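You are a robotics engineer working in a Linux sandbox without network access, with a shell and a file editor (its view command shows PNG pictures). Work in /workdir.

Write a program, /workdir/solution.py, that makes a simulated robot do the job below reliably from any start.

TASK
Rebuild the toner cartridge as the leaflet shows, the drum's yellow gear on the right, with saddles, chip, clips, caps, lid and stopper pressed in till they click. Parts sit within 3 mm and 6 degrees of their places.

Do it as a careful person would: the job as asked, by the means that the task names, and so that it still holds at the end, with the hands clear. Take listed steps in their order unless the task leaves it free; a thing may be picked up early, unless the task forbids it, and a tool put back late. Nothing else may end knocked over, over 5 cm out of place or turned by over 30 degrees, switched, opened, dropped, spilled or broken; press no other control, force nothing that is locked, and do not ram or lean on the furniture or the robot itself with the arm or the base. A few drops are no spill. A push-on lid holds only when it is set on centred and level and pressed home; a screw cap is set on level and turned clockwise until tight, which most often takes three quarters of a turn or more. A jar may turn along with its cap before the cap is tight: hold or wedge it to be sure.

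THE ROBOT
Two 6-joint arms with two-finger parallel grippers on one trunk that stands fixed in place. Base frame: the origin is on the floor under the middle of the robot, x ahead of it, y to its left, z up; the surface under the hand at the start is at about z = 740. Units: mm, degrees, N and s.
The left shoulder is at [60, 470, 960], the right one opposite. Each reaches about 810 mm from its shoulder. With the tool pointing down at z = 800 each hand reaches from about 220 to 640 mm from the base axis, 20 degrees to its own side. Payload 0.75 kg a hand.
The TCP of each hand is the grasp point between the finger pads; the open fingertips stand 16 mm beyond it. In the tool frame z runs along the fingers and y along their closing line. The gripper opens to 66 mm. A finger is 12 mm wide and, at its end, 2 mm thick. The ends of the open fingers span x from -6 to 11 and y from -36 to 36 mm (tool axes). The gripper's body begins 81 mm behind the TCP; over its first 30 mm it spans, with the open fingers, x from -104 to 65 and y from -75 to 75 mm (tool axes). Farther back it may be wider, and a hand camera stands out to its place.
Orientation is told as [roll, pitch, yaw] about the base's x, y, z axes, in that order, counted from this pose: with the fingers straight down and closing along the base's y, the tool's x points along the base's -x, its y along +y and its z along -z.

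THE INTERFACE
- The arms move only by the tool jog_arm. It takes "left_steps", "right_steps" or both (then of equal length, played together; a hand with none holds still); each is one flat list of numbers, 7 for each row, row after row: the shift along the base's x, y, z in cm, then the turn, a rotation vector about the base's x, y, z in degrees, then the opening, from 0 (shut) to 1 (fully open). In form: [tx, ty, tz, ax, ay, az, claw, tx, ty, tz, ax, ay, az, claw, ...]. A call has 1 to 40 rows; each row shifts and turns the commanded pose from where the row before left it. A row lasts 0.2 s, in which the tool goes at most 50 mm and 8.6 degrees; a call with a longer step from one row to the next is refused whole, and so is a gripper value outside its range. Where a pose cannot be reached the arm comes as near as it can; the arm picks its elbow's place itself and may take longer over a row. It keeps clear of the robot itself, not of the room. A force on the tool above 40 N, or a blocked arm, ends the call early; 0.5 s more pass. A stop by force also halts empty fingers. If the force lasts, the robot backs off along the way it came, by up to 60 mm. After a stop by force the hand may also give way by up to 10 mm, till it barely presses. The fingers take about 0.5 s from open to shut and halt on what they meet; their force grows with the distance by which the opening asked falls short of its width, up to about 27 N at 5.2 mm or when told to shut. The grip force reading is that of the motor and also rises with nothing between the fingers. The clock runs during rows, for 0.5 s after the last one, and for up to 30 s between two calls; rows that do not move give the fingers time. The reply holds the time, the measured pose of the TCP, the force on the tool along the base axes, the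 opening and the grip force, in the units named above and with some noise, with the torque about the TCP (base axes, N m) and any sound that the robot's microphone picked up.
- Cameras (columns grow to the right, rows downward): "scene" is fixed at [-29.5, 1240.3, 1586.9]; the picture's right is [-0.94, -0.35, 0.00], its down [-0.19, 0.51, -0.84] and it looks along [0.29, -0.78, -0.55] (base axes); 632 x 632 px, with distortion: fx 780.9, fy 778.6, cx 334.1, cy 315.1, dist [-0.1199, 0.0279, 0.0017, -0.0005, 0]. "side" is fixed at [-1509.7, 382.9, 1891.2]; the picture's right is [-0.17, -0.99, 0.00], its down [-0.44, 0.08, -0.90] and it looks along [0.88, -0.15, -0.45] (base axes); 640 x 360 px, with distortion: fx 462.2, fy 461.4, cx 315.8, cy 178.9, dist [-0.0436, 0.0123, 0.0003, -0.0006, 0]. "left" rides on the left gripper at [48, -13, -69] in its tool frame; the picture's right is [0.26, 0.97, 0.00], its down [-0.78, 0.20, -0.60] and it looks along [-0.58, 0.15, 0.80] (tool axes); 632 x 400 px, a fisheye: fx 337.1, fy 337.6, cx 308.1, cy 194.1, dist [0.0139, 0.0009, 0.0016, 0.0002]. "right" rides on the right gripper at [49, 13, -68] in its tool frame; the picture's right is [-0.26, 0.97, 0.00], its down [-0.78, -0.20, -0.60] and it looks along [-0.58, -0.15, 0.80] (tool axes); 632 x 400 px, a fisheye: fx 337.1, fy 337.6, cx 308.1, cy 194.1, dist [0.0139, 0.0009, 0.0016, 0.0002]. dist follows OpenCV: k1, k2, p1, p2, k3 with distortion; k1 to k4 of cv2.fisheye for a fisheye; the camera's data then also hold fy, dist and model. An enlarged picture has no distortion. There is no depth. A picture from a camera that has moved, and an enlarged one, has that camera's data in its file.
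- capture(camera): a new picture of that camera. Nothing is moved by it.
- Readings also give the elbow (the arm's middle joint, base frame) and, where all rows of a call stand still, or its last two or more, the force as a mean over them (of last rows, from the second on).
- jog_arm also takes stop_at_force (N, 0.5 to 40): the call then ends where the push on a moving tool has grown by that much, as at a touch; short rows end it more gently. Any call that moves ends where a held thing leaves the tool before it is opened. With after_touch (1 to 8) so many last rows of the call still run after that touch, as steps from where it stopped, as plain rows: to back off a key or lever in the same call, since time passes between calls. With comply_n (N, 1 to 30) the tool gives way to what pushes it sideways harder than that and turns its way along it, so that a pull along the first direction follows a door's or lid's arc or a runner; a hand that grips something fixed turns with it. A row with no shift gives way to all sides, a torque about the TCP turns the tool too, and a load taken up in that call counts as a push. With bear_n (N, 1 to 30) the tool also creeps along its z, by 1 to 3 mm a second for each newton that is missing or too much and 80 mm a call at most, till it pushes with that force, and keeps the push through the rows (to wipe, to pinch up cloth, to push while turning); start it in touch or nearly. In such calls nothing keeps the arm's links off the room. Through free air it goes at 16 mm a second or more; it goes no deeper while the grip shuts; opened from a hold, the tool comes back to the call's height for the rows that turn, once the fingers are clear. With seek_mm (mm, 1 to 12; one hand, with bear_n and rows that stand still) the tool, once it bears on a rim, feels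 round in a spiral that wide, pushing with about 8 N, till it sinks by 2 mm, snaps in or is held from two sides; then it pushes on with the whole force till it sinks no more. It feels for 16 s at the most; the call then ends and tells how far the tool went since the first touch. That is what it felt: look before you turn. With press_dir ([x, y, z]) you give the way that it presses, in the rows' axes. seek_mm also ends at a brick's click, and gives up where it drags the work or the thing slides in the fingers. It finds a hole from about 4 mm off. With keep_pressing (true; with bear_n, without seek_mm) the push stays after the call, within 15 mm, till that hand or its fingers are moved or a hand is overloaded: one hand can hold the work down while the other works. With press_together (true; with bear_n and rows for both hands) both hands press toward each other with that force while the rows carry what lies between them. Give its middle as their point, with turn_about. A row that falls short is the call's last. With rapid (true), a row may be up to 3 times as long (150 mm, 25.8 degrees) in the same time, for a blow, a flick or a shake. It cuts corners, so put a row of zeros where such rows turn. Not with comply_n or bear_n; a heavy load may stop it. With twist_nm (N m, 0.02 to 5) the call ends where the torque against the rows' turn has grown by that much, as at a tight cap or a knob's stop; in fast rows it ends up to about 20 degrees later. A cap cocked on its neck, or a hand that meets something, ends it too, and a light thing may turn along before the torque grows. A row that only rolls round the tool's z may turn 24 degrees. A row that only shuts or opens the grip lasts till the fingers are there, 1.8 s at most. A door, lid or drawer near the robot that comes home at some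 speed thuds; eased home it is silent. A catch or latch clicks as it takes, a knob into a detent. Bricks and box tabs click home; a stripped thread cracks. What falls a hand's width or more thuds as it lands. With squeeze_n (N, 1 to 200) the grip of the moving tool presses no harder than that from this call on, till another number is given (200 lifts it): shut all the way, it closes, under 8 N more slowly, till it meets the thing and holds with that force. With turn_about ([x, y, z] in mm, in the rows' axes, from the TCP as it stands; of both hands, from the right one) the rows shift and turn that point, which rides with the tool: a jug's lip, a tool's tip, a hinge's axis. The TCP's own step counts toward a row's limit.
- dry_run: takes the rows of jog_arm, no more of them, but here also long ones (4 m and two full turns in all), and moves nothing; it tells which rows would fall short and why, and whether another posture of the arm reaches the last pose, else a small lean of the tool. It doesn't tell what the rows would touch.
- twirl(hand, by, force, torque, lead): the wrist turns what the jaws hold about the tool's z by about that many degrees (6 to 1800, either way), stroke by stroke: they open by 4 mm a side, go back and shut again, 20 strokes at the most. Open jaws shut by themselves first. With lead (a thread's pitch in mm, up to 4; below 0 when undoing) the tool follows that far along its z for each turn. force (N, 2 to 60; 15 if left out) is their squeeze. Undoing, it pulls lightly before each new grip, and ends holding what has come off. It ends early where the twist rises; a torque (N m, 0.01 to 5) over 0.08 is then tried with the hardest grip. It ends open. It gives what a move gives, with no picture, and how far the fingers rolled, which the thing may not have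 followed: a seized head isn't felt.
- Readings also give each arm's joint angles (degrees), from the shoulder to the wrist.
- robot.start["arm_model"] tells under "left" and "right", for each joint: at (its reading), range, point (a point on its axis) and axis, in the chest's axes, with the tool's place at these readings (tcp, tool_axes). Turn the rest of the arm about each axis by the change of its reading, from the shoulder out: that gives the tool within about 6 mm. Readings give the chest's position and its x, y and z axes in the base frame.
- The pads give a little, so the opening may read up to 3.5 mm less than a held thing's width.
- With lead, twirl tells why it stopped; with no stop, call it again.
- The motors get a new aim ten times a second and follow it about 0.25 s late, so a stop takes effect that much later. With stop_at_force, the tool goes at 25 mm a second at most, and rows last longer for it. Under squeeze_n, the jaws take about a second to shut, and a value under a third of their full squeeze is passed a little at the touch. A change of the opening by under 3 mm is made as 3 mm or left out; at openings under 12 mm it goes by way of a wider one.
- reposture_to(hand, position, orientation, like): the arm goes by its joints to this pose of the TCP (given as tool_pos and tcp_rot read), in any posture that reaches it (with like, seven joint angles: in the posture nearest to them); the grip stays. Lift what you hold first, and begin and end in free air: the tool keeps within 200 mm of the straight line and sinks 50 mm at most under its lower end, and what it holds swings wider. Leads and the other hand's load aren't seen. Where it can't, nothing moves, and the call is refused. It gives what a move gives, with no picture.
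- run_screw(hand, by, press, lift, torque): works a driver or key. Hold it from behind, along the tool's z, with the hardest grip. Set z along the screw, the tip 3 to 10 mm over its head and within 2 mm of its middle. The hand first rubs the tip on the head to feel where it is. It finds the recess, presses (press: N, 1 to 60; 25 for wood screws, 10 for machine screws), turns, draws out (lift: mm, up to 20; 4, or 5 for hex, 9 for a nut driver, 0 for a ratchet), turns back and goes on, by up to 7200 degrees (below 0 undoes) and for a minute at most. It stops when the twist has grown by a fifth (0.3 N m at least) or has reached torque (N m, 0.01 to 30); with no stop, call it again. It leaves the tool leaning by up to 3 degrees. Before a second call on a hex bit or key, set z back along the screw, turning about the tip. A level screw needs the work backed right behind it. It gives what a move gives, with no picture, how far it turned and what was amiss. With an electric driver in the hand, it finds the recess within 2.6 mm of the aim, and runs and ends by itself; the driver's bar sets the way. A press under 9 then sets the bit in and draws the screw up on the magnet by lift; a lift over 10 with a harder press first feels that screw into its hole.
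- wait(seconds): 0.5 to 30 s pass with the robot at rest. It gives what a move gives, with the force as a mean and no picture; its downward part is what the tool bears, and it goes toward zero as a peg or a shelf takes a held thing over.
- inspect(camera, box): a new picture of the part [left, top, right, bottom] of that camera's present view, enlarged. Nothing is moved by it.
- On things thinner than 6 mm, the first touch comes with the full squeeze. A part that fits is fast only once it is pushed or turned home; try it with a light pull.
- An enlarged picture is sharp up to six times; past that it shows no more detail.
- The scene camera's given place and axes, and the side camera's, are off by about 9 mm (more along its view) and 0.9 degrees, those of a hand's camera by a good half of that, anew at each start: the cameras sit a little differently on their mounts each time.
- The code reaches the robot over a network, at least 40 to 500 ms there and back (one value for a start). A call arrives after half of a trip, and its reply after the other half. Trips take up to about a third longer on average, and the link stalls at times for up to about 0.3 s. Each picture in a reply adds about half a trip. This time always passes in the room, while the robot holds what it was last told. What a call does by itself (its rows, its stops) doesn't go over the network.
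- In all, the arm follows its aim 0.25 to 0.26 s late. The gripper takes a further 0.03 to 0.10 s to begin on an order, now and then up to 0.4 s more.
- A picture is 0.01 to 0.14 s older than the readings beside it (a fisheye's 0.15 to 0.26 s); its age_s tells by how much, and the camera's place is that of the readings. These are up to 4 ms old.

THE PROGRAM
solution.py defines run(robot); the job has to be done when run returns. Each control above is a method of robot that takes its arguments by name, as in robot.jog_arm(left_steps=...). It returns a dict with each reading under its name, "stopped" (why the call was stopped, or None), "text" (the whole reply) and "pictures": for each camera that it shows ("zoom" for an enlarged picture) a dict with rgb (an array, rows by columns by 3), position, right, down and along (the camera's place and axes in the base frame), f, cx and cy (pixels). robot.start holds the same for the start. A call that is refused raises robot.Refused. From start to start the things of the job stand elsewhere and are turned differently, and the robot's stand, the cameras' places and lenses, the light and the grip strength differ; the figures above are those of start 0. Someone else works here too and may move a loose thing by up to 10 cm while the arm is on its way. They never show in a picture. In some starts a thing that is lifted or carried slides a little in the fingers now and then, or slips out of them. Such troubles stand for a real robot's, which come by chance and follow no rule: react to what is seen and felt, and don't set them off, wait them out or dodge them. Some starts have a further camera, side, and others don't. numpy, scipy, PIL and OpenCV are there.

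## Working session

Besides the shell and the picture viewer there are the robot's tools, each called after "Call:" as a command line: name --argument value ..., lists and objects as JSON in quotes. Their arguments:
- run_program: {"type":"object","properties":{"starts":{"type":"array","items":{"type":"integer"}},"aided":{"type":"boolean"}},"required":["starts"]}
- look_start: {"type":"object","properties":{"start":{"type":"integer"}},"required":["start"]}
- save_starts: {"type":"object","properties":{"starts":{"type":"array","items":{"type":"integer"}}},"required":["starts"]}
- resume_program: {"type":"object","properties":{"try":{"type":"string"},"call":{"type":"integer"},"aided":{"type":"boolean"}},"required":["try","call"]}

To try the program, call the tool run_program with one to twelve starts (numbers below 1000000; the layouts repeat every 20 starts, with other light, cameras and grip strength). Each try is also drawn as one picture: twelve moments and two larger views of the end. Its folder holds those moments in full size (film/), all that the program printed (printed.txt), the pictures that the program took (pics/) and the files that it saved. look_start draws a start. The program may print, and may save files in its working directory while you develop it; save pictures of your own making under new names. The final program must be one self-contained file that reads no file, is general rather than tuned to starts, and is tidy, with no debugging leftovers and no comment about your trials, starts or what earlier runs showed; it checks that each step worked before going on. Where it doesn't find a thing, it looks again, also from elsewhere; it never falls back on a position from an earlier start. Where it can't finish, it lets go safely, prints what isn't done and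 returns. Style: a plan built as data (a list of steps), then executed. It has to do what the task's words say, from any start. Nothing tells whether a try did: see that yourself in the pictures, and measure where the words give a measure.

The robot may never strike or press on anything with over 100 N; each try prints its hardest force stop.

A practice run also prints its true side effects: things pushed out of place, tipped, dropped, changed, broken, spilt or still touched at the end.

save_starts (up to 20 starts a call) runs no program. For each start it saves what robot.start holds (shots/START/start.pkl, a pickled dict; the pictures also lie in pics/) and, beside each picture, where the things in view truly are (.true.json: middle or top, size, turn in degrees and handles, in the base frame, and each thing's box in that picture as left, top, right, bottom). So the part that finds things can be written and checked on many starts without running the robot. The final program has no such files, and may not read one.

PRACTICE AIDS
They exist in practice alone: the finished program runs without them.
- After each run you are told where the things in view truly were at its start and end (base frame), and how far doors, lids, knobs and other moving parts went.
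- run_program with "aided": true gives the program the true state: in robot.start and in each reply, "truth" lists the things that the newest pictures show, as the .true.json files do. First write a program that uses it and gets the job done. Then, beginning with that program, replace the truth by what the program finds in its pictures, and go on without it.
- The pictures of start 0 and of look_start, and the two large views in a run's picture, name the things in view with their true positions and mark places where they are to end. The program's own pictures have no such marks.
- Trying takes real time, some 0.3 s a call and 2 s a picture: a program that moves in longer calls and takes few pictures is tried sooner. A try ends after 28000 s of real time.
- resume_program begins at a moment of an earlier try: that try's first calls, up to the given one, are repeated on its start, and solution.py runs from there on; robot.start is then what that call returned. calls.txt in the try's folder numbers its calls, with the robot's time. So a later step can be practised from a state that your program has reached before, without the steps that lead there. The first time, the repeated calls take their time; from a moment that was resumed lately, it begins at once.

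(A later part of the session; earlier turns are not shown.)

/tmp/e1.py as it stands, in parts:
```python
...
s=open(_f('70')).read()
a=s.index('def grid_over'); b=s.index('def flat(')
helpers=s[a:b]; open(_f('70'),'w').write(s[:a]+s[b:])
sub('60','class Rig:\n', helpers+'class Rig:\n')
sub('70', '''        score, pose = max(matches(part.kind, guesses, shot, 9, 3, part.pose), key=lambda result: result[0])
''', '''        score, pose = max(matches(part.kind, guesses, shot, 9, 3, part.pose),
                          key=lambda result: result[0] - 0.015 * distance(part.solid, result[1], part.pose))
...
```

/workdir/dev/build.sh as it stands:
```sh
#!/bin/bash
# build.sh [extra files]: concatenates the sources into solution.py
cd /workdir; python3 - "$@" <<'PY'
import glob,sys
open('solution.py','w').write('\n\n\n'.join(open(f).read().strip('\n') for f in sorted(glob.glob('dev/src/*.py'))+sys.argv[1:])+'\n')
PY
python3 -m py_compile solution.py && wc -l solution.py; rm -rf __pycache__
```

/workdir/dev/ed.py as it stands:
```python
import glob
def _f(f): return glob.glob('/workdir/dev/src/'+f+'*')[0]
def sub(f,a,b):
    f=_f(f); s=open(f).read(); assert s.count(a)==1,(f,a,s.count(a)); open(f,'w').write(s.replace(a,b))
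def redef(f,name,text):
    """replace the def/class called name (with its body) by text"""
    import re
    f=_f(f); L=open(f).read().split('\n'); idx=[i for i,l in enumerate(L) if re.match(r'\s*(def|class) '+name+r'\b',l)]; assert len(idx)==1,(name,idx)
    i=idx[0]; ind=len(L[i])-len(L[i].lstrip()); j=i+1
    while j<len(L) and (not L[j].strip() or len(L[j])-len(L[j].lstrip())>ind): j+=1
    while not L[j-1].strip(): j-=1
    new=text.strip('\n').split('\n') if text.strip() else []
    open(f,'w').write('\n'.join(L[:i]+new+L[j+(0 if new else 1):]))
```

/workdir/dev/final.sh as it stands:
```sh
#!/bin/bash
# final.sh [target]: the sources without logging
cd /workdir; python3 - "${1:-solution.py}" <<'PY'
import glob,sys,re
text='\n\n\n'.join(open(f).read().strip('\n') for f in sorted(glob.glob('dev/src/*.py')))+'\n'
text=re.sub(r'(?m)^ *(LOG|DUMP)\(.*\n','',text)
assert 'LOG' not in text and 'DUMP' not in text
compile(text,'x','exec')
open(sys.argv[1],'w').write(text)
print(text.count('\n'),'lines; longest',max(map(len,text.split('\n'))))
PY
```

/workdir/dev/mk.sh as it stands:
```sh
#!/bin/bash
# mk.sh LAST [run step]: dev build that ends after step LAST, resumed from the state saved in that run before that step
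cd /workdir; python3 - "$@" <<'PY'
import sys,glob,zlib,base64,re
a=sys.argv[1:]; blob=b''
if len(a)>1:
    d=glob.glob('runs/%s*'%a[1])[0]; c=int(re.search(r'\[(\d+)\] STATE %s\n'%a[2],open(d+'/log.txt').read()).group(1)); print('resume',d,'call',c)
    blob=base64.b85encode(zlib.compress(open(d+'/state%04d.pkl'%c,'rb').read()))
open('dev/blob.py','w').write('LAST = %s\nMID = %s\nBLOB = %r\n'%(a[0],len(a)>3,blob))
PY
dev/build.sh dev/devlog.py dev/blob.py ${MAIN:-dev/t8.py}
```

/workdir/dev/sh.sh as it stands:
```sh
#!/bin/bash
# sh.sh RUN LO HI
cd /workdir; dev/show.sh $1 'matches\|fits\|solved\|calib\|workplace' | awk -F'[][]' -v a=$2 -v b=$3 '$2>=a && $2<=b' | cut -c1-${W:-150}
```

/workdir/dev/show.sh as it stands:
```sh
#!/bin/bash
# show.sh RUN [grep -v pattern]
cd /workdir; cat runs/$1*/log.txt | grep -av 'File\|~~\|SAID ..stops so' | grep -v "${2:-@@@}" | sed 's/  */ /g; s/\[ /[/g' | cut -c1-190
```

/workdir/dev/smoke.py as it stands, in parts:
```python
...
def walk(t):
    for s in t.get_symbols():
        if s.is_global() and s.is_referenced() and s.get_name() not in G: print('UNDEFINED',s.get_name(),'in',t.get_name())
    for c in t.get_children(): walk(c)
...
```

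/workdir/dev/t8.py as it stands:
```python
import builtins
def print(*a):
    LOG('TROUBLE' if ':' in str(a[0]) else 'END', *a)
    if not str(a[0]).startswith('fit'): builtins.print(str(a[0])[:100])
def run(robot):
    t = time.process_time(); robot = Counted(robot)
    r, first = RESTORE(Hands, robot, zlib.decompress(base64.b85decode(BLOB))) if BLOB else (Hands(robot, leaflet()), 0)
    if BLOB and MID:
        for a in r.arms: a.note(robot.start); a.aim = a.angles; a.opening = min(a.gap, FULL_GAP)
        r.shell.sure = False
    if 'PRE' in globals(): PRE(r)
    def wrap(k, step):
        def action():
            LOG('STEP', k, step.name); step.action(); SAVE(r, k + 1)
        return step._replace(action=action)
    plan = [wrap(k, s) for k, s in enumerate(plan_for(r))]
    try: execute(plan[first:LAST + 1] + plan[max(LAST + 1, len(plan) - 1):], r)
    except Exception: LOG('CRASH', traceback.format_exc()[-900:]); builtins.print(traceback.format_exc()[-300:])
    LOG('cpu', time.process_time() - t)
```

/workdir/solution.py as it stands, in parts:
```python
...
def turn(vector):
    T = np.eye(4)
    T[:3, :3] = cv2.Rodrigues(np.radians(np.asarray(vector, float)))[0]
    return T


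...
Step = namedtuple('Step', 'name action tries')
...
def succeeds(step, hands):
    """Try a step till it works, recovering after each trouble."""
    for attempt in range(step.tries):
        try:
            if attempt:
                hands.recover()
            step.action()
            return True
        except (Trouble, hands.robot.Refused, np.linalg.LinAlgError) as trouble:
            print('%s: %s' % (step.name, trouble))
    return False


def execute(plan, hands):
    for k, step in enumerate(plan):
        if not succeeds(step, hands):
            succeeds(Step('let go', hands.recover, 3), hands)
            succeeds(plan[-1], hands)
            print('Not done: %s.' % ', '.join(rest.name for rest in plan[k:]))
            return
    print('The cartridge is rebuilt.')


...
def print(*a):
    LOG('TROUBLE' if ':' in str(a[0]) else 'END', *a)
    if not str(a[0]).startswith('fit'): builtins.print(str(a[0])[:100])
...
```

Call:
resume_program --try "runs/063_start153" --call 489

```text
start 153: the program ran to its end; ended at 1914 s after 67 calls; force stops 0; side effects: none; picture: runs/068_start153/film.png
truly, at the start (base frame, mm): cartridge shell middle [501.0, -24.0, 763.0], turned -91.0 degrees; charge roller middle [453.0, 276.0, 762.0], turned -85.0 degrees; toner auger middle [505.0, 281.0, 763.0], turned -85.0 degrees; developer roller middle [557.0, 285.0, 763.0], turned -85.0 degrees; imaging drum middle [609.0, 290.0, 768.0], turned -85.0 degrees; drum wiper middle [380.0, -372.0, 746.0], turned 78.0 degrees; drum cover middle [618.0, -240.0, 745.0], turned -88.0 degrees; white roller saddle middle [283.0, 87.0, 746.0], turned 4.0 degrees; wiper clip middle [382.0, -100.0, 746.0], turned -101.0 degrees; bearing cap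 middle [323.0, 128.0, 746.0], turned 93.0 degrees; blue roller saddle middle [427.0, 135.0, 746.0], turned -101.0 degrees; wiper clip middle [390.0, -196.0, 746.0], turned -16.0 degrees; bearing cap middle [306.0, -41.0, 746.0], turned -128.0 degrees; counter chip middle [393.0, 33.0, 744.0], turned 166.0 degrees; hopper lid middle [463.0, -343.0, 750.0], turned -90.0 degrees; hopper stopper middle [353.0, -195.0, 750.0], turned 95.0 degrees
truly, at the end (base frame, mm): cartridge shell middle [398.0, -1.0, 763.0], turned -91.0 degrees; charge roller middle [380.0, -1.0, 756.0], turned 89.0 degrees; toner auger middle [505.0, 281.0, 763.0], turned -85.0 degrees; developer roller middle [412.0, -1.0, 767.0], turned 89.0 degrees; imaging drum middle [391.0, 0.0, 772.0], turned -91.0 degrees; drum wiper middle [380.0, -372.0, 746.0], turned 78.0 degrees; drum cover middle [618.0, -240.0, 745.0], turned -88.0 degrees; white roller saddle middle [381.0, 107.0, 751.0], turned -91.0 degrees; wiper clip middle [274.0, -88.0, 746.0], turned -103.0 degrees; bearing cap middle [289.0, 134.0, 746.0], turned 0.0 degrees; blue roller saddle middle [378.0, -109.0, 751.0], turned 89.0 degrees; wiper clip middle [390.0, -196.0, 746.0], turned -16.0 degrees; bearing cap middle [306.0, -41.0, 746.0], turned -128.0 degrees; counter chip middle [340.0, 70.0, 755.0], turned 89.0 degrees; hopper lid middle [463.0, -343.0, 750.0], turned -90.0 degrees; hopper stopper middle [353.0, -195.0, 750.0], turned 95.0 degrees
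The cartridge is rebuilt.
```

```bash
cd /workdir; W=150 dev/sh.sh 068_start153 412 2000 | grep -a 'plan\|TROUBLE\|take\|gripped\|in shell\|pressed\|recognise\|END\|CRASH' | head -40; dev/mk.sh 12 063_start143 12
```

```text
[498] in shell drum 2 1.23 [413.71 17.12 787.55]
[500] in shell 1.25 [413.62 17.11 787.54] [-0.04 -0.37 0.93]
[500] in shell 1.25 [413.62 17.1 787.54] [-0.04 -0.37 0.93]
[500] in shell 1.23 [413.59 17.13 787.58] [-0.04 -0.39 0.92]
[500] plan drum 0.4 L(413,17,up2)9°w24=0.1 L(389,0,up2)21°w24=0.3
[505] take drum left 36 [0.21 2.93 1.52 -0.02 0. 0.04]
[513] gripped 22.8 24 [-0.18 0.09 -0.36 0.09 0.17 0.19]
[556] END The cartridge is rebuilt.
resume runs/063_start143 call 928
2285 solution.py
```

Call:
resume_program --try "runs/063_start143" --call 928

```text
start 143: the program ran to its end; ended at 3335 s after 52 calls; force stops 0; side effects: none; picture: runs/069_start143/film.png
truly, at the start (base frame, mm): cartridge shell middle [531.0, 5.0, 763.0], turned -87.0 degrees; charge roller middle [461.0, 291.0, 762.0], turned -70.0 degrees; toner auger middle [510.0, 309.0, 763.0], turned -70.0 degrees; developer roller middle [559.0, 326.0, 763.0], turned -70.0 degrees; imaging drum middle [608.0, 344.0, 768.0], turned -70.0 degrees; drum wiper middle [404.0, -422.0, 746.0], turned 106.0 degrees; drum cover middle [693.0, -428.0, 745.0], turned 119.0 degrees; white roller saddle middle [353.0, 20.0, 746.0], turned -63.0 degrees; wiper clip middle [403.0, -64.0, 746.0], turned -89.0 degrees; bearing cap middle [314.0, 129.0, 746.0], turned -42.0 degrees; blue roller saddle middle [428.0, 136.0, 747.0], turned -103.0 degrees; wiper clip middle [419.0, -100.0, 746.0], turned -146.0 degrees; bearing cap middle [363.0, -97.0,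 746.0], turned -8.0 degrees; counter chip middle [389.0, 31.0, 751.0], turned -97.0 degrees; hopper lid middle [510.0, -310.0, 750.0], turned -90.0 degrees; hopper stopper middle [442.0, -266.0, 750.0], turned 72.0 degrees
truly, at the end (base frame, mm): cartridge shell middle [417.0, 13.0, 763.0], turned -92.0 degrees; charge roller middle [399.0, 14.0, 756.0], turned -92.0 degrees; toner auger middle [466.0, 13.0, 756.0], turned 88.0 degrees; developer roller middle [431.0, 12.0, 767.0], turned 88.0 degrees; imaging drum middle [409.0, 13.0, 772.0], turned -92.0 degrees; drum wiper middle [383.0, 15.0, 776.0], turned -92.0 degrees; drum cover middle [693.0, -428.0, 745.0], turned 119.0 degrees; white roller saddle middle [402.0, 122.0, 751.0], turned -91.0 degrees; wiper clip middle [356.0, 193.0, 746.0], turned 75.0 degrees; bearing cap middle [422.0, 141.0, 790.0], turned -92.0 degrees; blue roller saddle middle [395.0, -94.0, 751.0], turned -92.0 degrees; wiper clip middle [370.0, -184.0, 746.0], turned -179.0 degrees; bearing cap middle [326.0, -121.0, 746.0], turned 0.0 degrees; counter chip middle [359.0, 85.0, 755.0], turned 88.0 degrees; hopper lid middle [465.0, 12.0, 777.0], turned -92.0 degrees; hopper stopper middle [463.0, -73.0, 781.0], turned 90.0 degrees
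The cartridge is rebuilt.
```

```bash
cd /workdir; W=150 dev/sh.sh 069_start143 412 3000 | grep -a 'plan\|TROUBLE\|take\|gripped\|in shell\|pressed\|recognise\|END\|CRASH' | head -40
```

```text
[937] in shell cap 2 0.9 [436.73 91.24 790.5 ]
[939] in shell 1.01 [436.65 91.23 790.06] [0. -0.16 0.99]
[939] in shell 1.03 [436.72 91.18 790.17] [-0. 0.15 0.99]
[939] in shell 1.01 [436.66 91.23 790.07] [-0. 0.16 0.99]
[939] plan cap 0.6 L(435,91,up2)9°w52=0.3 L(422,141,up2)0°w52=0.2
[943] take cap left 64 [0.24 -0.27 1.56 0.01 -0.03 -0.29]
[946] gripped 51.5 52 [0.44 0.3 0.48 0.1 -0.05 -0.42]
[969] pressed True [-1.76 -3.08 0.17 -1.76 -3.08 0.17]
[980] END The cartridge is rebuilt.
```

```bash
cd /workdir; export OMP_NUM_THREADS=1 OPENBLAS_NUM_THREADS=1; cat > /tmp/e.py <<'E'
exec(open('/workdir/dev/ed.py').read())
sub('90',"""    for k, step in enumerate(plan):
        if not succeeds(step, hands):
            succeeds(Step('let go', hands.recover, 3), hands)
            succeeds(plan[-1], hands)
            print('Not done: %s.' % ', '.join(rest.name for rest in plan[k:]))
            return
""","""    \"\"\"Take the steps in turn. If one fails for good, let go and take only the last, which clears the hands.\"\"\"
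    for k, step in enumerate(plan):
        if not succeeds(step, hands):
            succeeds(Step('let go', hands.recover, 3), hands)
            succeeds(plan[-1], hands)
            print('Not done: %s.' % ', '.join(rest.name for rest in plan[k:-1] or [step]))
            return
""")
sub('90',"""    \"\"\"Try a step till it works, recovering after each trouble.\"\"\"
""","""    \"\"\"Try a step till it works, recovering after each trouble, refused call or fit that finds nothing to work on.\"\"\"
""")
sub('90',"np.linalg.LinAlgError) as trouble","ValueError, IndexError) as trouble")
E
python3 /tmp/e.py; python3 dev/smoke.py x | tail -3; dev/final.sh; awk 'length>130' solution.py; python3 - <<'E'
import ast,re
t=open('/workdir/solution.py').read(); tree=ast.parse(t)
names=set()
for n in ast.walk(tree):
    if isinstance(n,(ast.FunctionDef,ast.ClassDef)): names.add(n.name)
    if isinstance(n,ast.Name) and isinstance(n.ctx,ast.Store): names.add(n.id)
    if isinstance(n,(ast.Import,ast.ImportFrom)): names|={a.asname or a.name for a in n.names}
print([n for n in names if len(re.findall(r'\b%s\b'%n,t))<2])
for f in ast.walk(tree):
    if isinstance(f,ast.FunctionDef):
        st={n.id for n in ast.walk(f) if isinstance(n,ast.Name) and isinstance(n.ctx,ast.Store)}
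        ld={n.id for n in ast.walk(f) if isinstance(n,ast.Name) and isinstance(n.ctx,ast.Load)}
        if st-ld-{'_'}: print(f.name, st-ld-{'_'})
E
cp -r dev/src dev/src_v16; cp solution.py dev/final_v16.py
```

```text
UNDEFINED PRE in run
2162 lines; longest 130
['run']
```

Call:
run_program --starts '[180,181,182,183,184,185,186,187,188,189]'

```text
start 180: the program ran to its end; ended at 3413 s after 1001 calls; force stops 0; side effects: none; picture: runs/070_start180/film.png
truly, at the start (base frame, mm): cartridge shell middle [531.0, 76.0, 763.0], turned -92.0 degrees; charge roller middle [326.0, 401.0, 762.0], turned -108.0 degrees; toner auger middle [376.0, 385.0, 763.0], turned -108.0 degrees; developer roller middle [425.0, 369.0, 763.0], turned -108.0 degrees; imaging drum middle [577.0, 350.0, 752.0], turned 63.0 degrees; drum wiper middle [333.0, -227.0, 746.0], turned 117.0 degrees; drum cover middle [602.0, -261.0, 745.0], turned 90.0 degrees; white roller saddle middle [334.0, 178.0, 746.0], turned -5.0 degrees; wiper clip middle [405.0, 7.0, 746.0], turned -111.0 degrees; bearing cap middle [306.0, 88.0, 746.0], turned 177.0 degrees; blue roller saddle middle [407.0, 72.0, 746.0], turned -115.0 degrees; wiper clip middle [271.0, -43.0, 746.0], turned -70.0 degrees; bearing cap middle [294.0, 14.0, 746.0], turned -168.0 degrees; counter chip middle [406.0, 145.0, 744.0], turned 63.0 degrees; hopper lid middle [494.0, -241.0, 750.0], turned -86.0 degrees; hopper stopper middle [363.0, 7.0, 750.0], turned 155.0 degrees
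truly, at the end (base frame, mm): cartridge shell middle [391.0, 13.0, 763.0], turned -91.0 degrees; charge roller middle [372.0, 13.0, 756.0], turned 89.0 degrees; toner auger middle [439.0, 12.0, 756.0], turned -91.0 degrees; developer roller middle [404.0, 12.0, 767.0], turned 89.0 degrees; imaging drum middle [384.0, 12.0, 772.0], turned -91.0 degrees; drum wiper middle [357.0, 13.0, 776.0], turned -91.0 degrees; drum cover middle [393.0, 13.0, 790.0], turned 89.0 degrees; white roller saddle middle [373.0, 121.0, 751.0], turned -91.0 degrees; wiper clip middle [353.0, 125.0, 779.0], turned -110.0 degrees; bearing cap middle [393.0, 140.0, 790.0], turned 90.0 degrees; blue roller saddle middle [371.0, -95.0, 751.0], turned 90.0 degrees; wiper clip middle [351.0, -99.0, 779.0], turned -150.0 degrees; bearing cap middle [390.0, -115.0, 790.0], turned -90.0 degrees; counter chip middle [332.0, 83.0, 755.0], turned 90.0 degrees; hopper lid middle [439.0, 12.0, 777.0], turned -91.0 degrees; hopper stopper middle [438.0, -73.0, 781.0], turned 45.0 degrees
fit the chip: the fingers missed the stopper
The cartridge is rebuilt.

start 181: the program ran to its end; ended at 3198 s after 975 calls; force stops 0; side effects: none; picture: runs/070_start181/film.png
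truly, at the start (base frame, mm): cartridge shell middle [498.0, -10.0, 763.0], turned -89.0 degrees; charge roller middle [386.0, 292.0, 762.0], turned -82.0 degrees; toner auger middle [438.0, 299.0, 763.0], turned -82.0 degrees; developer roller middle [490.0, 306.0, 763.0], turned -82.0 degrees; imaging drum middle [541.0, 313.0, 768.0], turned -82.0 degrees; drum wiper middle [330.0, -389.0, 746.0], turned -79.0 degrees; drum cover middle [593.0, -389.0, 745.0], turned -127.0 degrees; white roller saddle middle [337.0, 136.0, 746.0], turned 143.0 degrees; wiper clip middle [398.0, -5.0, 746.0], turned -85.0 degrees; bearing cap middle [215.0, 45.0, 746.0], turned 151.0 degrees; blue roller saddle middle [305.0, -9.0, 746.0], turned 21.0 degrees; wiper clip middle [233.0, -78.0, 746.0], turned 22.0 degrees; bearing cap middle [318.0, -149.0, 746.0], turned -71.0 degrees; counter chip middle [359.0, 77.0, 744.0], turned 129.0 degrees; hopper lid middle [410.0, -310.0, 750.0], turned -90.0 degrees; hopper stopper middle [387.0, -133.0, 750.0], turned 106.0 degrees
truly, at the end (base frame, mm): cartridge shell middle [391.0, -5.0, 763.0], turned -92.0 degrees; charge roller middle [372.0, -5.0, 756.0], turned 88.0 degrees; toner auger middle [440.0, -6.0, 756.0], turned 88.0 degrees; developer roller middle [404.0, -6.0, 767.0], turned 88.0 degrees; imaging drum middle [384.0, -5.0, 772.0], turned -92.0 degrees; drum wiper middle [357.0, -4.0, 776.0], turned -92.0 degrees; drum cover middle [393.0, -5.0, 790.0], turned -92.0 degrees; wiper clip middle [350.0, -116.0, 779.0], turned -167.0 degrees; bearing cap middle [389.0, -132.0, 790.0], turned -92.0 degrees; blue roller saddle middle [370.0, -112.0, 751.0], turned 88.0 degrees; wiper clip middle [356.0, 108.0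, 779.0], turned -120.0 degrees; bearing cap middle [396.0, 122.0, 790.0], turned -91.0 degrees; counter chip middle [334.0, 67.0, 755.0], turned -91.0 degrees; hopper lid middle [440.0, -6.0, 777.0], turned -92.0 degrees; hopper stopper middle [437.0, -91.0, 781.0], turned 13.0 degrees; roller rest middle [462.0, 303.0, 754.0], turned -83.0 degrees
fit the cap: the cap is not where it was
The cartridge is rebuilt.

start 182: the program ran to its end; ended at 3175 s after 930 calls; force stops 0; side effects: none; picture: runs/070_start182/film.png
truly, at the start (base frame, mm): cartridge shell middle [539.0, -137.0, 763.0], turned -107.0 degrees; charge roller middle [437.0, 168.0, 762.0], turned -83.0 degrees; toner auger middle [489.0, 174.0, 763.0], turned -83.0 degrees; developer roller middle [540.0, 180.0, 763.0], turned -83.0 degrees; imaging drum middle [635.0, 256.0, 752.0], turned -58.0 degrees; drum wiper middle [327.0, -387.0, 746.0], turned 87.0 degrees; drum cover middle [659.0, -421.0, 745.0], turned 28.0 degrees; white roller saddle middle [331.0, 6.0, 746.0], turned 166.0 degrees; wiper clip middle [352.0, -107.0, 746.0], turned 167.0 degrees; bearing cap middle [311.0, -93.0, 746.0], turned -7.0 degrees; blue roller saddle middle [401.0, -32.0, 747.0], turned -80.0 degrees; wiper clip middle [392.0, -230.0, 746.0], turned 140.0 degrees; bearing cap middle [340.0, -163.0, 746.0], turned -7.0 degrees; counter chip middle [395.0, -87.0, 744.0], turned 68.0 degrees; hopper lid middle [446.0, -470.0, 750.0], turned -83.0 degrees; hopper stopper middle [379.0, -360.0, 750.0], turned -96.0 degrees
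truly, at the end (base frame, mm): cartridge shell middle [390.0, -93.0, 763.0], turned -92.0 degrees; charge roller middle [372.0, -93.0, 756.0], turned 88.0 degrees; toner auger middle [439.0, -95.0, 756.0], turned -92.0 degrees; developer roller middle [404.0, -93.0, 767.0], turned -92.0 degrees; imaging drum middle [383.0, -93.0, 772.0], turned -92.0 degrees; drum wiper middle [356.0, -92.0, 776.0], turned -92.0 degrees; drum cover middle [392.0, -92.0, 790.0], turned -92.0 degrees; white roller saddle middle [375.0, 15.0, 751.0], turned -92.0 degrees; wiper clip middle [348.0, -204.0, 779.0], turned 87.0 degrees; bearing cap middle [387.0, -221.0, 790.0], turned -92.0 degrees; blue roller saddle middle [368.0, -200.0, 751.0], turned 88.0 degrees; wiper clip middle [355.0, 20.0, 779.0], turned 146.0 degrees; bearing cap middle [395.0, 34.0, 790.0], turned 88.0 degrees; counter chip middle [333.0, -21.0, 755.0], turned -92.0 degrees; hopper lid middle [439.0, -95.0, 777.0], turned -92.0 degrees; hopper stopper middle [436.0, -180.0, 781.0], turned -106.0 degrees
The cartridge is rebuilt.

start 183: the program ran to its end; ended at 3309 s after 976 calls; force stops 0; side effects: none; picture: runs/070_start183/film.png
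truly, at the start (base frame, mm): cartridge shell middle [531.0, 5.0, 763.0], turned -87.0 degrees; charge roller middle [461.0, 291.0, 762.0], turned -70.0 degrees; toner auger middle [510.0, 309.0, 763.0], turned -70.0 degrees; developer roller middle [559.0, 326.0, 763.0], turned -70.0 degrees; imaging drum middle [608.0, 344.0, 768.0], turned -70.0 degrees; drum wiper middle [404.0, -422.0, 746.0], turned 106.0 degrees; drum cover middle [693.0, -428.0, 745.0], turned 119.0 degrees; white roller saddle middle [353.0, 20.0, 746.0], turned -63.0 degrees; wiper clip middle [403.0, -64.0, 746.0], turned -89.0 degrees; bearing cap middle [314.0, 129.0, 746.0], turned -42.0 degrees; blue roller saddle middle [428.0, 136.0, 747.0], turned -103.0 degrees; wiper clip middle [419.0, -100.0, 746.0], turned -146.0 degrees; bearing cap middle [363.0, -97.0, 746.0], turned -8.0 degrees; counter chip middle [389.0, 31.0, 751.0], turned -97.0 degrees; hopper lid middle [510.0, -310.0, 750.0], turned -90.0 degrees; hopper stopper middle [442.0, -266.0, 750.0], turned 72.0 degrees
truly, at the end (base frame, mm): cartridge shell middle [415.0, -1.0, 763.0], turned -91.0 degrees; charge roller middle [397.0, -1.0, 756.0], turned 89.0 degrees; toner auger middle [463.0, -1.0, 756.0], turned 89.0 degrees; developer roller middle [429.0, -2.0, 767.0], turned 89.0 degrees; imaging drum middle [407.0, -1.0, 772.0], turned -91.0 degrees; drum wiper middle [381.0, -1.0, 776.0], turned -91.0 degrees; drum cover middle [417.0, -1.0, 790.0], turned -91.0 degrees; white roller saddle middle [398.0, 107.0, 751.0], turned -90.0 degrees; wiper clip middle [378.0, 112.0, 779.0], turned 13.0 degrees; bearing cap middle [418.0, 126.0, 790.0], turned 90.0 degrees; blue roller saddle middle [395.0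, -109.0, 751.0], turned -91.0 degrees; wiper clip middle [375.0, -112.0, 779.0], turned 153.0 degrees; bearing cap middle [414.0, -128.0, 790.0], turned -91.0 degrees; counter chip middle [356.0, 70.0, 755.0], turned 88.0 degrees; hopper lid middle [463.0, -2.0, 777.0], turned -91.0 degrees; hopper stopper middle [462.0, -87.0, 781.0], turned -105.0 degrees
The cartridge is rebuilt.

start 184: the program ran to its end; ended at 3719 s after 1021 calls; force stops 0; side effects: none; picture: runs/070_start184/film.png
truly, at the start (base frame, mm): cartridge shell middle [548.0, -11.0, 763.0], turned -90.0 degrees; charge roller middle [445.0, 256.0, 762.0], turned -69.0 degrees; toner auger middle [494.0, 274.0, 763.0], turned -69.0 degrees; developer roller middle [542.0, 292.0, 763.0], turned -69.0 degrees; imaging drum middle [591.0, 311.0, 768.0], turned -69.0 degrees; drum wiper middle [421.0, -317.0, 746.0], turned -96.0 degrees; drum cover middle [704.0, -394.0, 745.0], turned -138.0 degrees; white roller saddle middle [430.0, 86.0, 746.0], turned -15.0 degrees; wiper clip middle [425.0, -26.0, 746.0], turned -22.0 degrees; bearing cap middle [344.0, 110.0, 746.0], turned -43.0 degrees; blue roller saddle middle [388.0, 33.0, 746.0], turned -7.0 degrees; wiper clip middle [445.0, -107.0, 746.0], turned 63.0 degrees; bearing cap middle [394.0, -104.0, 746.0], turned -85.0 degrees; counter chip middle [372.0, -11.0, 744.0], turned -129.0 degrees; hopper lid middle [497.0, -297.0, 750.0], turned 84.0 degrees; hopper stopper middle [354.0, -185.0, 750.0], turned -89.0 degrees
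truly, at the end (base frame, mm): cartridge shell middle [417.0, 1.0, 763.0], turned -89.0 degrees; charge roller middle [399.0, -1.0, 756.0], turned 91.0 degrees; toner auger middle [466.0, 2.0, 756.0], turned 91.0 degrees; developer roller middle [431.0, 1.0, 767.0], turned 91.0 degrees; imaging drum middle [410.0, 0.0, 772.0], turned -89.0 degrees; drum wiper middle [383.0, 0.0, 776.0], turned -89.0 degrees; drum cover middle [418.0, 0.0, 790.0], turned -89.0 degrees; white roller saddle middle [397.0, 108.0, 751.0], turned -89.0 degrees; wiper clip middle [381.0, -112.0, 779.0], turned -105.0 degrees; bearing cap middle [416.0, 128.0, 790.0], turned 92.0 degrees; blue roller saddle middle [401.0, -108.0, 751.0], turned 91.0 degrees; wiper clip middle [377.0, 112.0, 779.0], turned -16.0 degrees; bearing cap middle [421.0, -127.0, 790.0], turned -89.0 degrees; counter chip middle [356.0, 69.0, 755.0], turned 91.0 degrees; hopper lid middle [466.0, 1.0, 777.0], turned -89.0 degrees; hopper stopper middle [467.0, -83.0, 781.0], turned 76.0 degrees
fit the chip: the clip is not where it was
The cartridge is rebuilt.

start 185: the program ran to its end; ended at 6256 s after 1712 calls; force stops 0; side effects: none; picture: runs/070_start185/film.png
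truly, at the start (base frame, mm): cartridge shell middle [464.0, -23.0, 763.0], turned -84.0 degrees; charge roller middle [371.0, 257.0, 762.0], turned -86.0 degrees; toner auger middle [423.0, 261.0, 763.0], turned -86.0 degrees; developer roller middle [474.0, 264.0, 763.0], turned -86.0 degrees; imaging drum middle [526.0, 268.0, 768.0], turned -86.0 degrees; drum wiper middle [334.0, -360.0, 746.0], turned -90.0 degrees; drum cover middle [542.0, -318.0, 745.0], turned -111.0 degrees; white roller saddle middle [271.0, 96.0, 746.0], turned -162.0 degrees; wiper clip middle [349.0, -80.0, 746.0], turned -97.0 degrees; bearing cap middle [271.0, 5.0, 746.0], turned -54.0 degrees; blue roller saddle middle [291.0, -42.0, 746.0], turned -87.0 degrees; wiper clip middle [411.0, -184.0, 746.0], turned 174.0 degrees; bearing cap middle [329.0, -166.0, 746.0], turned 94.0 degrees; counter chip middle [355.0, 37.0, 744.0], turned -174.0 degrees; hopper lid middle [390.0, -378.0, 750.0], turned -93.0 degrees; hopper stopper middle [282.0, -107.0, 750.0], turned -51.0 degrees
truly, at the end (base frame, mm): cartridge shell middle [393.0, 22.0, 763.0], turned -90.0 degrees; charge roller middle [374.0, 22.0, 756.0], turned 90.0 degrees; toner auger middle [441.0, 23.0, 756.0], turned 90.0 degrees; developer roller middle [406.0, 21.0, 767.0], turned 90.0 degrees; imaging drum middle [386.0, 23.0, 772.0], turned -90.0 degrees; drum wiper middle [359.0, 22.0, 776.0], turned -90.0 degrees; drum cover middle [509.0, -148.0, 745.0], turned 46.0 degrees; wiper clip middle [355.0, -90.0, 779.0], turned -175.0 degrees; bearing cap middle [394.0, -105.0, 790.0], turned -90.0 degrees; blue roller saddle middle [374.0, -86.0, 751.0], turned 91.0 degrees; wiper clip middle [354.0,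 134.0, 779.0], turned 63.0 degrees; bearing cap middle [393.0, 150.0, 790.0], turned -89.0 degrees; counter chip middle [333.0, 92.0, 755.0], turned 90.0 degrees; hopper lid middle [441.0, 22.0, 777.0], turned -90.0 degrees; hopper stopper middle [442.0, -63.0, 781.0], turned -150.0 degrees; roller rest middle [450.0, 263.0, 754.0], turned -86.0 degrees
fit the cover: the right arm was stopped: stopped in row 23 (right hand): the held thing left the tool; the commanded pose is now the measured one
fit the cover: the fingers missed the cover
fit the cover: no grasp takes the cover from where it lies to its place
fit the cover: the cover is nowhere to be seen
fit the cover: the cover is not where it was
fit the cover: the cover is nowhere to be seen
fit the cover: the cover is nowhere to be seen
fit the cover: the cover is nowhere to be seen
fit the cover: the cover is nowhere to be seen
fit the cover: the cover is nowhere to be seen
fit the cover: the fingers missed the cover
fit the cover: the cover does not go into its place
Not done: fit the cover.

start 186: the program ran to its end; ended at 3068 s after 936 calls; force stops 0; side effects: none; picture: runs/070_start186/film.png
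truly, at the start (base frame, mm): cartridge shell middle [520.0, -105.0, 763.0], turned -86.0 degrees; charge roller middle [358.0, 265.0, 762.0], turned -119.0 degrees; toner auger middle [403.0, 240.0, 763.0], turned -119.0 degrees; developer roller middle [448.0, 214.0, 763.0], turned -119.0 degrees; imaging drum middle [494.0, 189.0, 768.0], turned -119.0 degrees; drum wiper middle [340.0, -514.0, 746.0], turned -58.0 degrees; drum cover middle [589.0, -422.0, 745.0], turned 85.0 degrees; white roller saddle middle [389.0, 16.0, 746.0], turned 137.0 degrees; wiper clip middle [408.0, -189.0, 746.0], turned 62.0 degrees; bearing cap middle [304.0, -5.0, 746.0], turned -75.0 degrees; blue roller saddle middle [405.0, -100.0, 747.0], turned -66.0 degrees; wiper clip middle [391.0, -263.0, 746.0], turned 98.0 degrees; bearing cap middle [328.0, -138.0, 746.0], turned -164.0 degrees; counter chip middle [410.0, -151.0, 751.0], turned -65.0 degrees; hopper lid middle [487.0, -394.0, 750.0], turned -89.0 degrees; hopper stopper middle [274.0, -291.0, 750.0], turned 113.0 degrees
truly, at the end (base frame, mm): cartridge shell middle [404.0, -70.0, 763.0], turned -92.0 degrees; charge roller middle [385.0, -70.0, 756.0], turned 88.0 degrees; toner auger middle [453.0, -72.0, 756.0], turned -92.0 degrees; developer roller middle [418.0, -71.0, 767.0], turned 88.0 degrees; imaging drum middle [396.0, -70.0, 772.0], turned -92.0 degrees; drum wiper middle [370.0, -69.0, 776.0], turned -92.0 degrees; drum cover middle [406.0, -70.0, 790.0], turned 88.0 degrees; white roller saddle middle [389.0, 38.0, 751.0], turned -92.0 degrees; wiper clip middle [362.0, -181.0, 779.0], turned -16.0 degrees; bearing cap middle [401.0, -198.0, 790.0], turned -92.0 degrees; blue roller saddle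 middle [382.0, -178.0, 751.0], turned -92.0 degrees; wiper clip middle [369.0, 43.0, 779.0], turned -18.0 degrees; bearing cap middle [409.0, 57.0, 790.0], turned -92.0 degrees; counter chip middle [347.0, 2.0, 755.0], turned -92.0 degrees; hopper lid middle [453.0, -72.0, 777.0], turned -92.0 degrees; hopper stopper middle [450.0, -157.0, 781.0], turned 118.0 degrees
The cartridge is rebuilt.

start 187: the program ran to its end; ended at 3027 s after 944 calls; force stops 0; side effects: none; picture: runs/070_start187/film.png
truly, at the start (base frame, mm): cartridge shell middle [493.0, 40.0, 763.0], turned -90.0 degrees; charge roller middle [378.0, 336.0, 762.0], turned -76.0 degrees; toner auger middle [429.0, 348.0, 763.0], turned -76.0 degrees; developer roller middle [479.0, 360.0, 763.0], turned -76.0 degrees; imaging drum middle [646.0, 413.0, 752.0], turned -76.0 degrees; drum wiper middle [629.0, -274.0, 746.0], turned -101.0 degrees; drum cover middle [513.0, -287.0, 745.0], turned -95.0 degrees; white roller saddle middle [268.0, 106.0, 746.0], turned 26.0 degrees; wiper clip middle [383.0, -22.0, 746.0], turned 160.0 degrees; bearing cap middle [317.0, 53.0, 746.0], turned 54.0 degrees; blue roller saddle middle [337.0, 144.0, 746.0], turned 51.0 degrees; wiper clip middle [329.0, -34.0, 746.0], turned -36.0 degrees; bearing cap middle [382.0, -77.0, 746.0], turned 106.0 degrees; counter chip middle [386.0, 140.0, 744.0], turned 94.0 degrees; hopper lid middle [417.0, -246.0, 750.0], turned 83.0 degrees; hopper stopper middle [331.0, -164.0, 750.0], turned -88.0 degrees
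truly, at the end (base frame, mm): cartridge shell middle [390.0, 34.0, 763.0], turned -88.0 degrees; charge roller middle [371.0, 33.0, 756.0], turned -88.0 degrees; toner auger middle [439.0, 35.0, 756.0], turned 92.0 degrees; developer roller middle [403.0, 34.0, 767.0], turned 92.0 degrees; imaging drum middle [382.0, 33.0, 772.0], turned -88.0 degrees; drum wiper middle [355.0, 32.0, 776.0], turned -88.0 degrees; drum cover middle [391.0, 34.0, 790.0], turned 92.0 degrees; white roller saddle middle [368.0, 141.0, 751.0], turned -88.0 degrees; wiper clip middle [348.0, 144.0, 779.0], turned 135.0 degrees; bearing cap middle [387.0, 161.0, 790.0], turned -88.0 degrees; blue roller saddle middle [375.0, -75.0, 751.0], turned 92.0 degrees; wiper clip middle [355.0, -80.0, 779.0], turned -73.0 degrees; bearing cap middle [395.0, -94.0, 790.0], turned -88.0 degrees; counter chip middle [328.0, 102.0, 755.0], turned -88.0 degrees; hopper lid middle [438.0, 35.0, 777.0], turned -88.0 degrees; hopper stopper middle [441.0, -50.0, 781.0], turned 61.0 degrees
fit the chip: the clip is not where it was
The cartridge is rebuilt.

start 188: the program ran to its end; ended at 3033 s after 929 calls; force stops 0; side effects: none; picture: runs/070_start188/film.png
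truly, at the start (base frame, mm): cartridge shell middle [553.0, -36.0, 763.0], turned -101.0 degrees; charge roller middle [444.0, 243.0, 762.0], turned -76.0 degrees; toner auger middle [494.0, 255.0, 763.0], turned -76.0 degrees; developer roller middle [545.0, 268.0, 763.0], turned -76.0 degrees; imaging drum middle [595.0, 281.0, 768.0], turned -76.0 degrees; drum wiper middle [357.0, -391.0, 746.0], turned -116.0 degrees; drum cover middle [650.0, -392.0, 745.0], turned -32.0 degrees; white roller saddle middle [302.0, 161.0, 746.0], turned 89.0 degrees; wiper clip middle [423.0, -83.0, 746.0], turned 166.0 degrees; bearing cap middle [303.0, 10.0, 746.0], turned -44.0 degrees; blue roller saddle middle [401.0, -18.0, 746.0], turned 24.0 degrees; wiper clip middle [338.0, -228.0, 746.0], turned 104.0 degrees; bearing cap middle [299.0, -99.0, 746.0], turned -126.0 degrees; counter chip middle [381.0, -86.0, 744.0], turned 132.0 degrees; hopper lid middle [460.0, -360.0, 750.0], turned -90.0 degrees; hopper stopper middle [320.0, -160.0, 750.0], turned 107.0 degrees
truly, at the end (base frame, mm): cartridge shell middle [397.0, -11.0, 763.0], turned -91.0 degrees; charge roller middle [378.0, -11.0, 756.0], turned -91.0 degrees; toner auger middle [445.0, -12.0, 756.0], turned 89.0 degrees; developer roller middle [410.0, -12.0, 767.0], turned 89.0 degrees; imaging drum middle [389.0, -11.0, 772.0], turned -91.0 degrees; drum wiper middle [363.0, -10.0, 776.0], turned -91.0 degrees; drum cover middle [398.0, -11.0, 790.0], turned 89.0 degrees; white roller saddle middle [381.0, 97.0, 751.0], turned -91.0 degrees; wiper clip middle [361.0, 102.0, 779.0], turned 163.0 degrees; bearing cap middle [401.0, 116.0, 790.0], turned -91.0 degrees; blue roller saddle middle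 [375.0, -119.0, 751.0], turned 89.0 degrees; wiper clip middle [355.0, -122.0, 779.0], turned 30.0 degrees; bearing cap middle [395.0, -139.0, 790.0], turned -91.0 degrees; counter chip middle [339.0, 60.0, 755.0], turned -90.0 degrees; hopper lid middle [445.0, -12.0, 777.0], turned -91.0 degrees; hopper stopper middle [443.0, -97.0, 781.0], turned 13.0 degrees
The cartridge is rebuilt.

start 189: the program ran to its end; ended at 2930 s after 920 calls; force stops 0; side effects: none; picture: runs/070_start189/film.png
truly, at the start (base frame, mm): cartridge shell middle [554.0, -23.0, 763.0], turned -85.0 degrees; charge roller middle [423.0, 253.0, 762.0], turned -80.0 degrees; toner auger middle [474.0, 262.0, 763.0], turned -80.0 degrees; developer roller middle [525.0, 272.0, 763.0], turned -80.0 degrees; imaging drum middle [577.0, 281.0, 768.0], turned -80.0 degrees; drum wiper middle [363.0, -389.0, 746.0], turned 101.0 degrees; drum cover middle [563.0, -355.0, 745.0], turned -74.0 degrees; white roller saddle middle [304.0, -51.0, 746.0], turned -94.0 degrees; wiper clip middle [351.0, -126.0, 746.0], turned 172.0 degrees; bearing cap middle [390.0, -4.0, 746.0], turned 175.0 degrees; blue roller saddle middle [431.0, 65.0, 746.0], turned 22.0 degrees; wiper clip middle [344.0, -186.0, 746.0], turned -178.0 degrees; bearing cap middle [285.0, -134.0, 746.0], turned -41.0 degrees; counter chip middle [373.0, -73.0, 744.0], turned 175.0 degrees; hopper lid middle [450.0, -309.0, 750.0], turned -90.0 degrees; hopper stopper middle [296.0, -325.0, 750.0], turned -164.0 degrees
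truly, at the end (base frame, mm): cartridge shell middle [399.0, -10.0, 763.0], turned -91.0 degrees; charge roller middle [381.0, -11.0, 756.0], turned 89.0 degrees; toner auger middle [448.0, -11.0, 756.0], turned 89.0 degrees; developer roller middle [413.0, -10.0, 767.0], turned 89.0 degrees; imaging drum middle [392.0, -10.0, 772.0], turned -91.0 degrees; drum wiper middle [366.0, -9.0, 776.0], turned -91.0 degrees; drum cover middle [401.0, -9.0, 790.0], turned -91.0 degrees; white roller saddle middle [383.0, 98.0, 751.0], turned -91.0 degrees; wiper clip middle [359.0, -121.0, 779.0], turned 60.0 degrees; bearing cap middle [399.0, -138.0, 790.0], turned -91.0 degrees; blue roller saddle middle [379.0, -118.0, 751.0], turned 89.0 degrees; wiper clip middle [363.0, 102.0, 779.0], turned 57.0 degrees; bearing cap middle [402.0, 117.0, 790.0], turned -91.0 degrees; counter chip middle [341.0, 61.0, 755.0], turned -90.0 degrees; hopper lid middle [448.0, -11.0, 777.0], turned -91.0 degrees; hopper stopper middle [447.0, -96.0, 781.0], turned -1.0 degrees
fit the cap: the hand met something at the cap
The cartridge is rebuilt.
```

View /workdir/runs/070_start185/film.png

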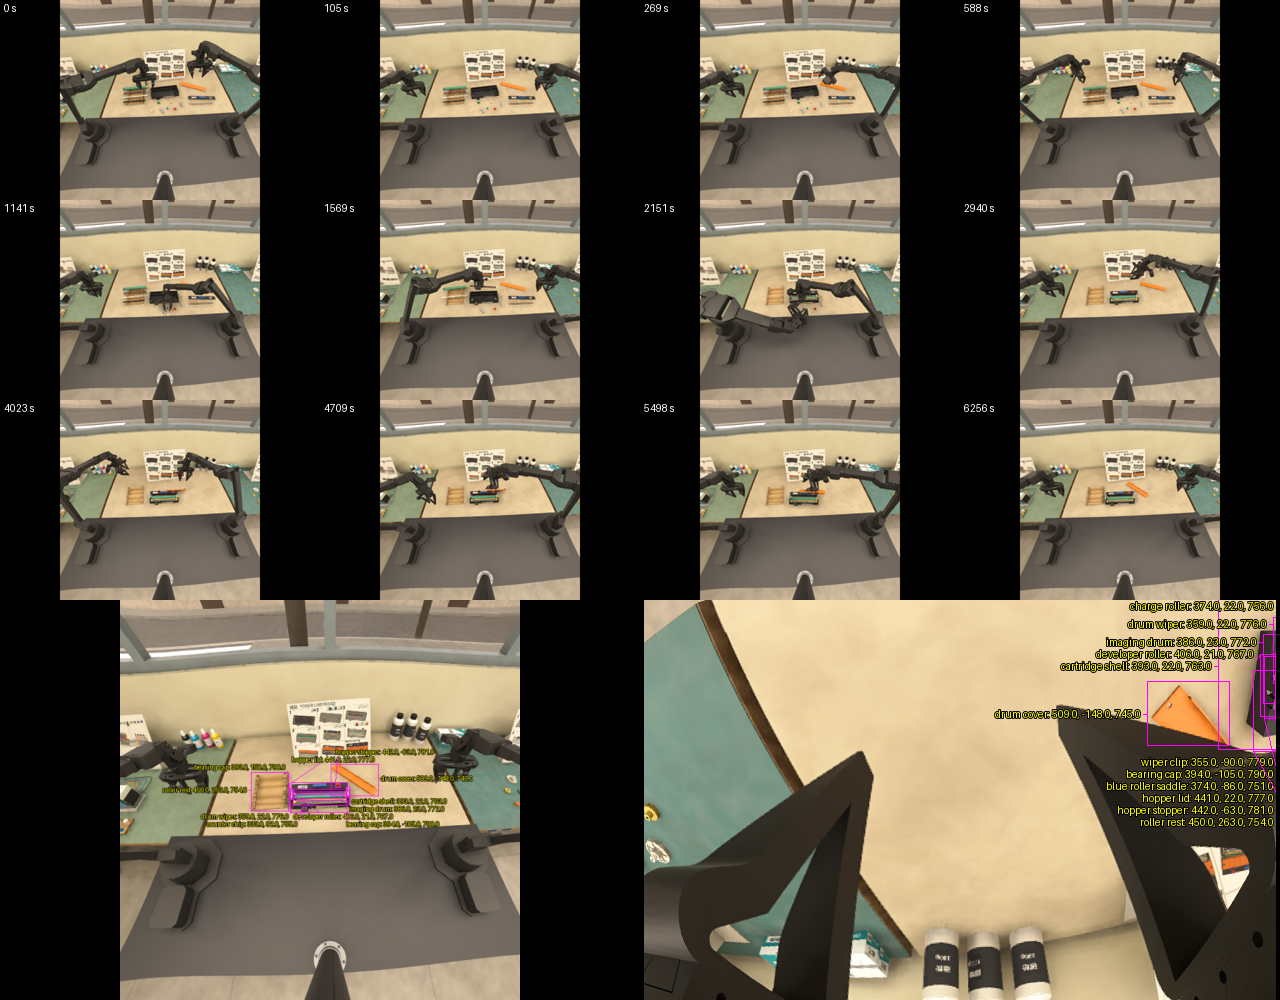

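```bash
cd /workdir/runs/070_start185; ls | head; ls pics | wc -l; ls pics | tail -5; cat printed.txt | cut -c1-200; grep -n -i 'stop\|left the' calls.txt | head; sed -n '860,880p' calls.txt
```

```text
calls.txt
film
film.png
pics
printed.txt
solution.py
1120
980_zoom.png
982_zoom.json
982_zoom.png
995_zoom.json
995_zoom.png
fit the cover: the right arm was stopped: stopped in row 23 (right hand): the held thing left the tool; the commanded pose is now the measured one
fit the cover: the fingers missed the cover
fit the cover: no grasp takes the cover from where it lies to its place
fit the cover: the cover is nowhere to be seen
fit the cover: the cover is not where it was
fit the cover: the cover is nowhere to be seen
fit the cover: the cover is nowhere to be seen
fit the cover: the cover is nowhere to be seen
fit the cover: the cover is nowhere to be seen
fit the cover: the cover is nowhere to be seen
fit the cover: the fingers missed the cover
fit the cover: the cover does not go into its place
Not done: fit the cover.
860 2956.7 s jog_arm
861 2959.5 s jog_arm
862 2962.5 s jog_arm
863 2965.3 s jog_arm
864 2968.3 s jog_arm
865 2969.9 s jog_arm
866 2974.3 s jog_arm
867 2974.6 s inspect
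868 2975.0 s inspect
869 2985.1 s jog_arm
870 2990.9 s jog_arm
871 2992.3 s jog_arm
872 2993.7 s jog_arm
873 2995.5 s jog_arm
874 2998.5 s jog_arm
875 3001.5 s jog_arm
876 3007.4 s jog_arm
877 3008.9 s jog_arm
878 3009.2 s inspect
879 3018.8 s jog_arm
880 3022.2 s jog_arm
```

```bash
cd /workdir/runs/070_start185; python3 - <<'E'
import glob,os,re
from PIL import Image,ImageDraw
fs=sorted(glob.glob('pics/*.png'),key=lambda f:int(os.path.basename(f).split('_')[0]))
fs=[f for f in fs if int(os.path.basename(f).split('_')[0])>=855]
print(len(fs),[os.path.basename(f)[:-4] for f in fs][:400])
def sheet(fs,name,cols=8,s=220):
    W=Image.new('RGB',(cols*s,((len(fs)+cols-1)//cols)*s))
    for k,f in enumerate(fs):
        im=Image.open(f).convert('RGB'); im.thumbnail((s,s)); ImageDraw.Draw(im).text((2,2),os.path.basename(f)[:-4],fill=(255,0,255)); W.paste(im,(k%cols*s,k//cols*s))
    W.save(name)
z=[f for f in fs if 'zoom' in f]
sheet(z[:40],'/workdir/dev/m.png'); sheet(z[-48:],'/workdir/dev/m1.png')
E
```

```text
315 ['856_zoom', '859_zoom', '860_zoom', '863_zoom', '864_zoom', '865_zoom', '883_zoom', '886_zoom', '894_zoom', '896_zoom', '897_zoom', '901_zoom', '902_zoom', '903_zoom', '919_zoom', '925_zoom', '933_zoom', '934_zoom', '944_zoom', '949_zoom', '952_zoom', '953_zoom', '955_zoom', '957_left', '960_left', '965_left', '967_left', '972_right', '974_right', '976_right', '980_zoom', '982_zoom', '995_zoom', '1000_zoom', '1004_zoom', '1005_zoom', '1006_zoom', '1007_zoom', '1011_zoom', '1013_left', '1018_left', '1021_left', '1024_left', '1027_left', '1029_left', '1032_left', '1036_left', '1041_right', '1045_right', '1047_right', '1050_right', '1053_right', '1055_right', '1059_zoom', '1061_zoom', '1063_zoom', '1065_zoom', '1070_zoom', '1073_zoom', '1074_zoom', '1078_zoom', '1080_left',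 '1082_left', '1084_left', '1086_left', '1088_left', '1091_left', '1093_left', '1096_left', '1099_left', '1104_right', '1107_right', '1110_right', '1112_right', '1114_right', '1117_zoom', '1119_zoom', '1121_zoom', '1123_zoom', '1125_zoom', '1131_zoom', '1137_zoom', '1140_zoom', '1141_zoom', '1143_zoom', '1146_left', '1151_right', '1153_right', '1155_right', '1157_right', '1159_right', '1162_right', '1164_right', '1168_zoom', '1170_zoom', '1172_zoom', '1174_zoom', '1177_left', '1179_left', '1181_left', '1184_left', '1187_left', '1189_left', '1194_right', '1196_right', '1199_right', '1201_right', '1203_right', '1205_right', '1208_right', '1212_zoom', '1214_zoom', '1217_zoom', '1219_zoom', '1224_zoom', '1227_zoom', '1228_zoom', '1232_zoom', '1234_left', '1236_left', '1239_left', '1243_left', '1245_left', '1247_left', '1250_left', '1254_right', '1257_right', '1259_right', '1262_right', '1265_right', '1267_right', '1269_right', '1273_zoom', '1275_zoom', '1278_zoom', '1280_zoom', '1285_zoom', '1288_zoom', '1289_zoom', '1293_zoom', '1295_left', '1299_left', '1301_left', '1303_left', '1305_left', '1308_left', '1310_left', '1315_right', '1317_right', '1319_right', '1321_right', '1323_right', '1325_right', '1327_right', '1331_zoom', '1333_zoom', '1335_zoom', '1337_zoom', '1342_zoom', '1345_zoom', '1346_zoom', '1350_zoom', '1352_left', '1354_left', '1358_left', '1361_left', '1365_left', '1367_left', '1369_left', '1372_left', '1374_left', '1377_right', '1380_right', '1383_right', '1385_right', '1387_right', '1390_zoom', '1393_zoom', '1395_zoom', '1397_zoom', '1402_zoom', '1405_zoom', '1406_zoom', '1410_zoom', '1412_left', '1414_left', '1419_left', '1422_left', '1424_left', '1427_left', '1430_left', '1434_right', '1436_right', '1438_right', '1440_right', '1443_right', '1446_right', '1450_zoom',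 '1452_zoom', '1454_zoom', '1456_zoom', '1461_zoom', '1464_zoom', '1465_zoom', '1469_zoom', '1471_left', '1473_left', '1475_left', '1477_left', '1479_left', '1481_left', '1486_left', '1491_right', '1493_right', '1496_right', '1498_right', '1501_right', '1503_right', '1506_right', '1511_zoom', '1513_zoom', '1515_zoom', '1518_zoom', '1532_zoom', '1537_zoom', '1540_zoom', '1541_zoom', '1542_zoom', '1543_zoom', '1556_zoom', '1565_zoom', '1567_zoom', '1578_zoom', '1588_zoom', '1593_left', '1595_left', '1598_left', '1603_right', '1606_right', '1608_right', '1610_right', '1615_zoom', '1618_zoom', '1625_zoom', '1626_zoom', '1628_zoom', '1629_zoom', '1639_zoom', '1652_zoom', '1657_zoom', '1664_zoom', '1665_zoom', '1667_zoom', '1668_zoom', '1673_zoom', '1674_zoom', '1675_zoom', '1676_zoom', '1677_zoom', '1683_zoom', '1684_zoom', '1685_zoom', '1686_zoom', '1687_zoom', '1689_zoom', '1690_zoom', '1691_zoom', '1692_zoom', '1693_zoom', '1703_zoom', '1704_zoom', '1705_zoom', '1706_zoom', '1707_zoom', '1709_zoom', '1710_zoom', '1711_zoom', '1712_zoom', '1713_zoom', '1720_zoom', '1721_zoom', '1722_zoom', '1723_zoom', '1724_zoom', '1726_zoom', '1727_zoom', '1728_zoom', '1729_zoom', '1730_zoom', '1737_zoom', '1738_zoom', '1739_zoom', '1740_zoom', '1741_zoom', '1743_zoom', '1744_zoom', '1745_zoom', '1746_zoom', '1747_zoom', '1755_zoom', '1756_zoom', '1757_zoom', '1758_zoom', '1759_zoom', '1761_zoom', '1762_zoom', '1763_zoom', '1764_zoom', '1765_zoom', '1771_zoom', '1772_zoom', '1773_zoom', '1774_zoom', '1775_zoom', '1782_zoom']
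```

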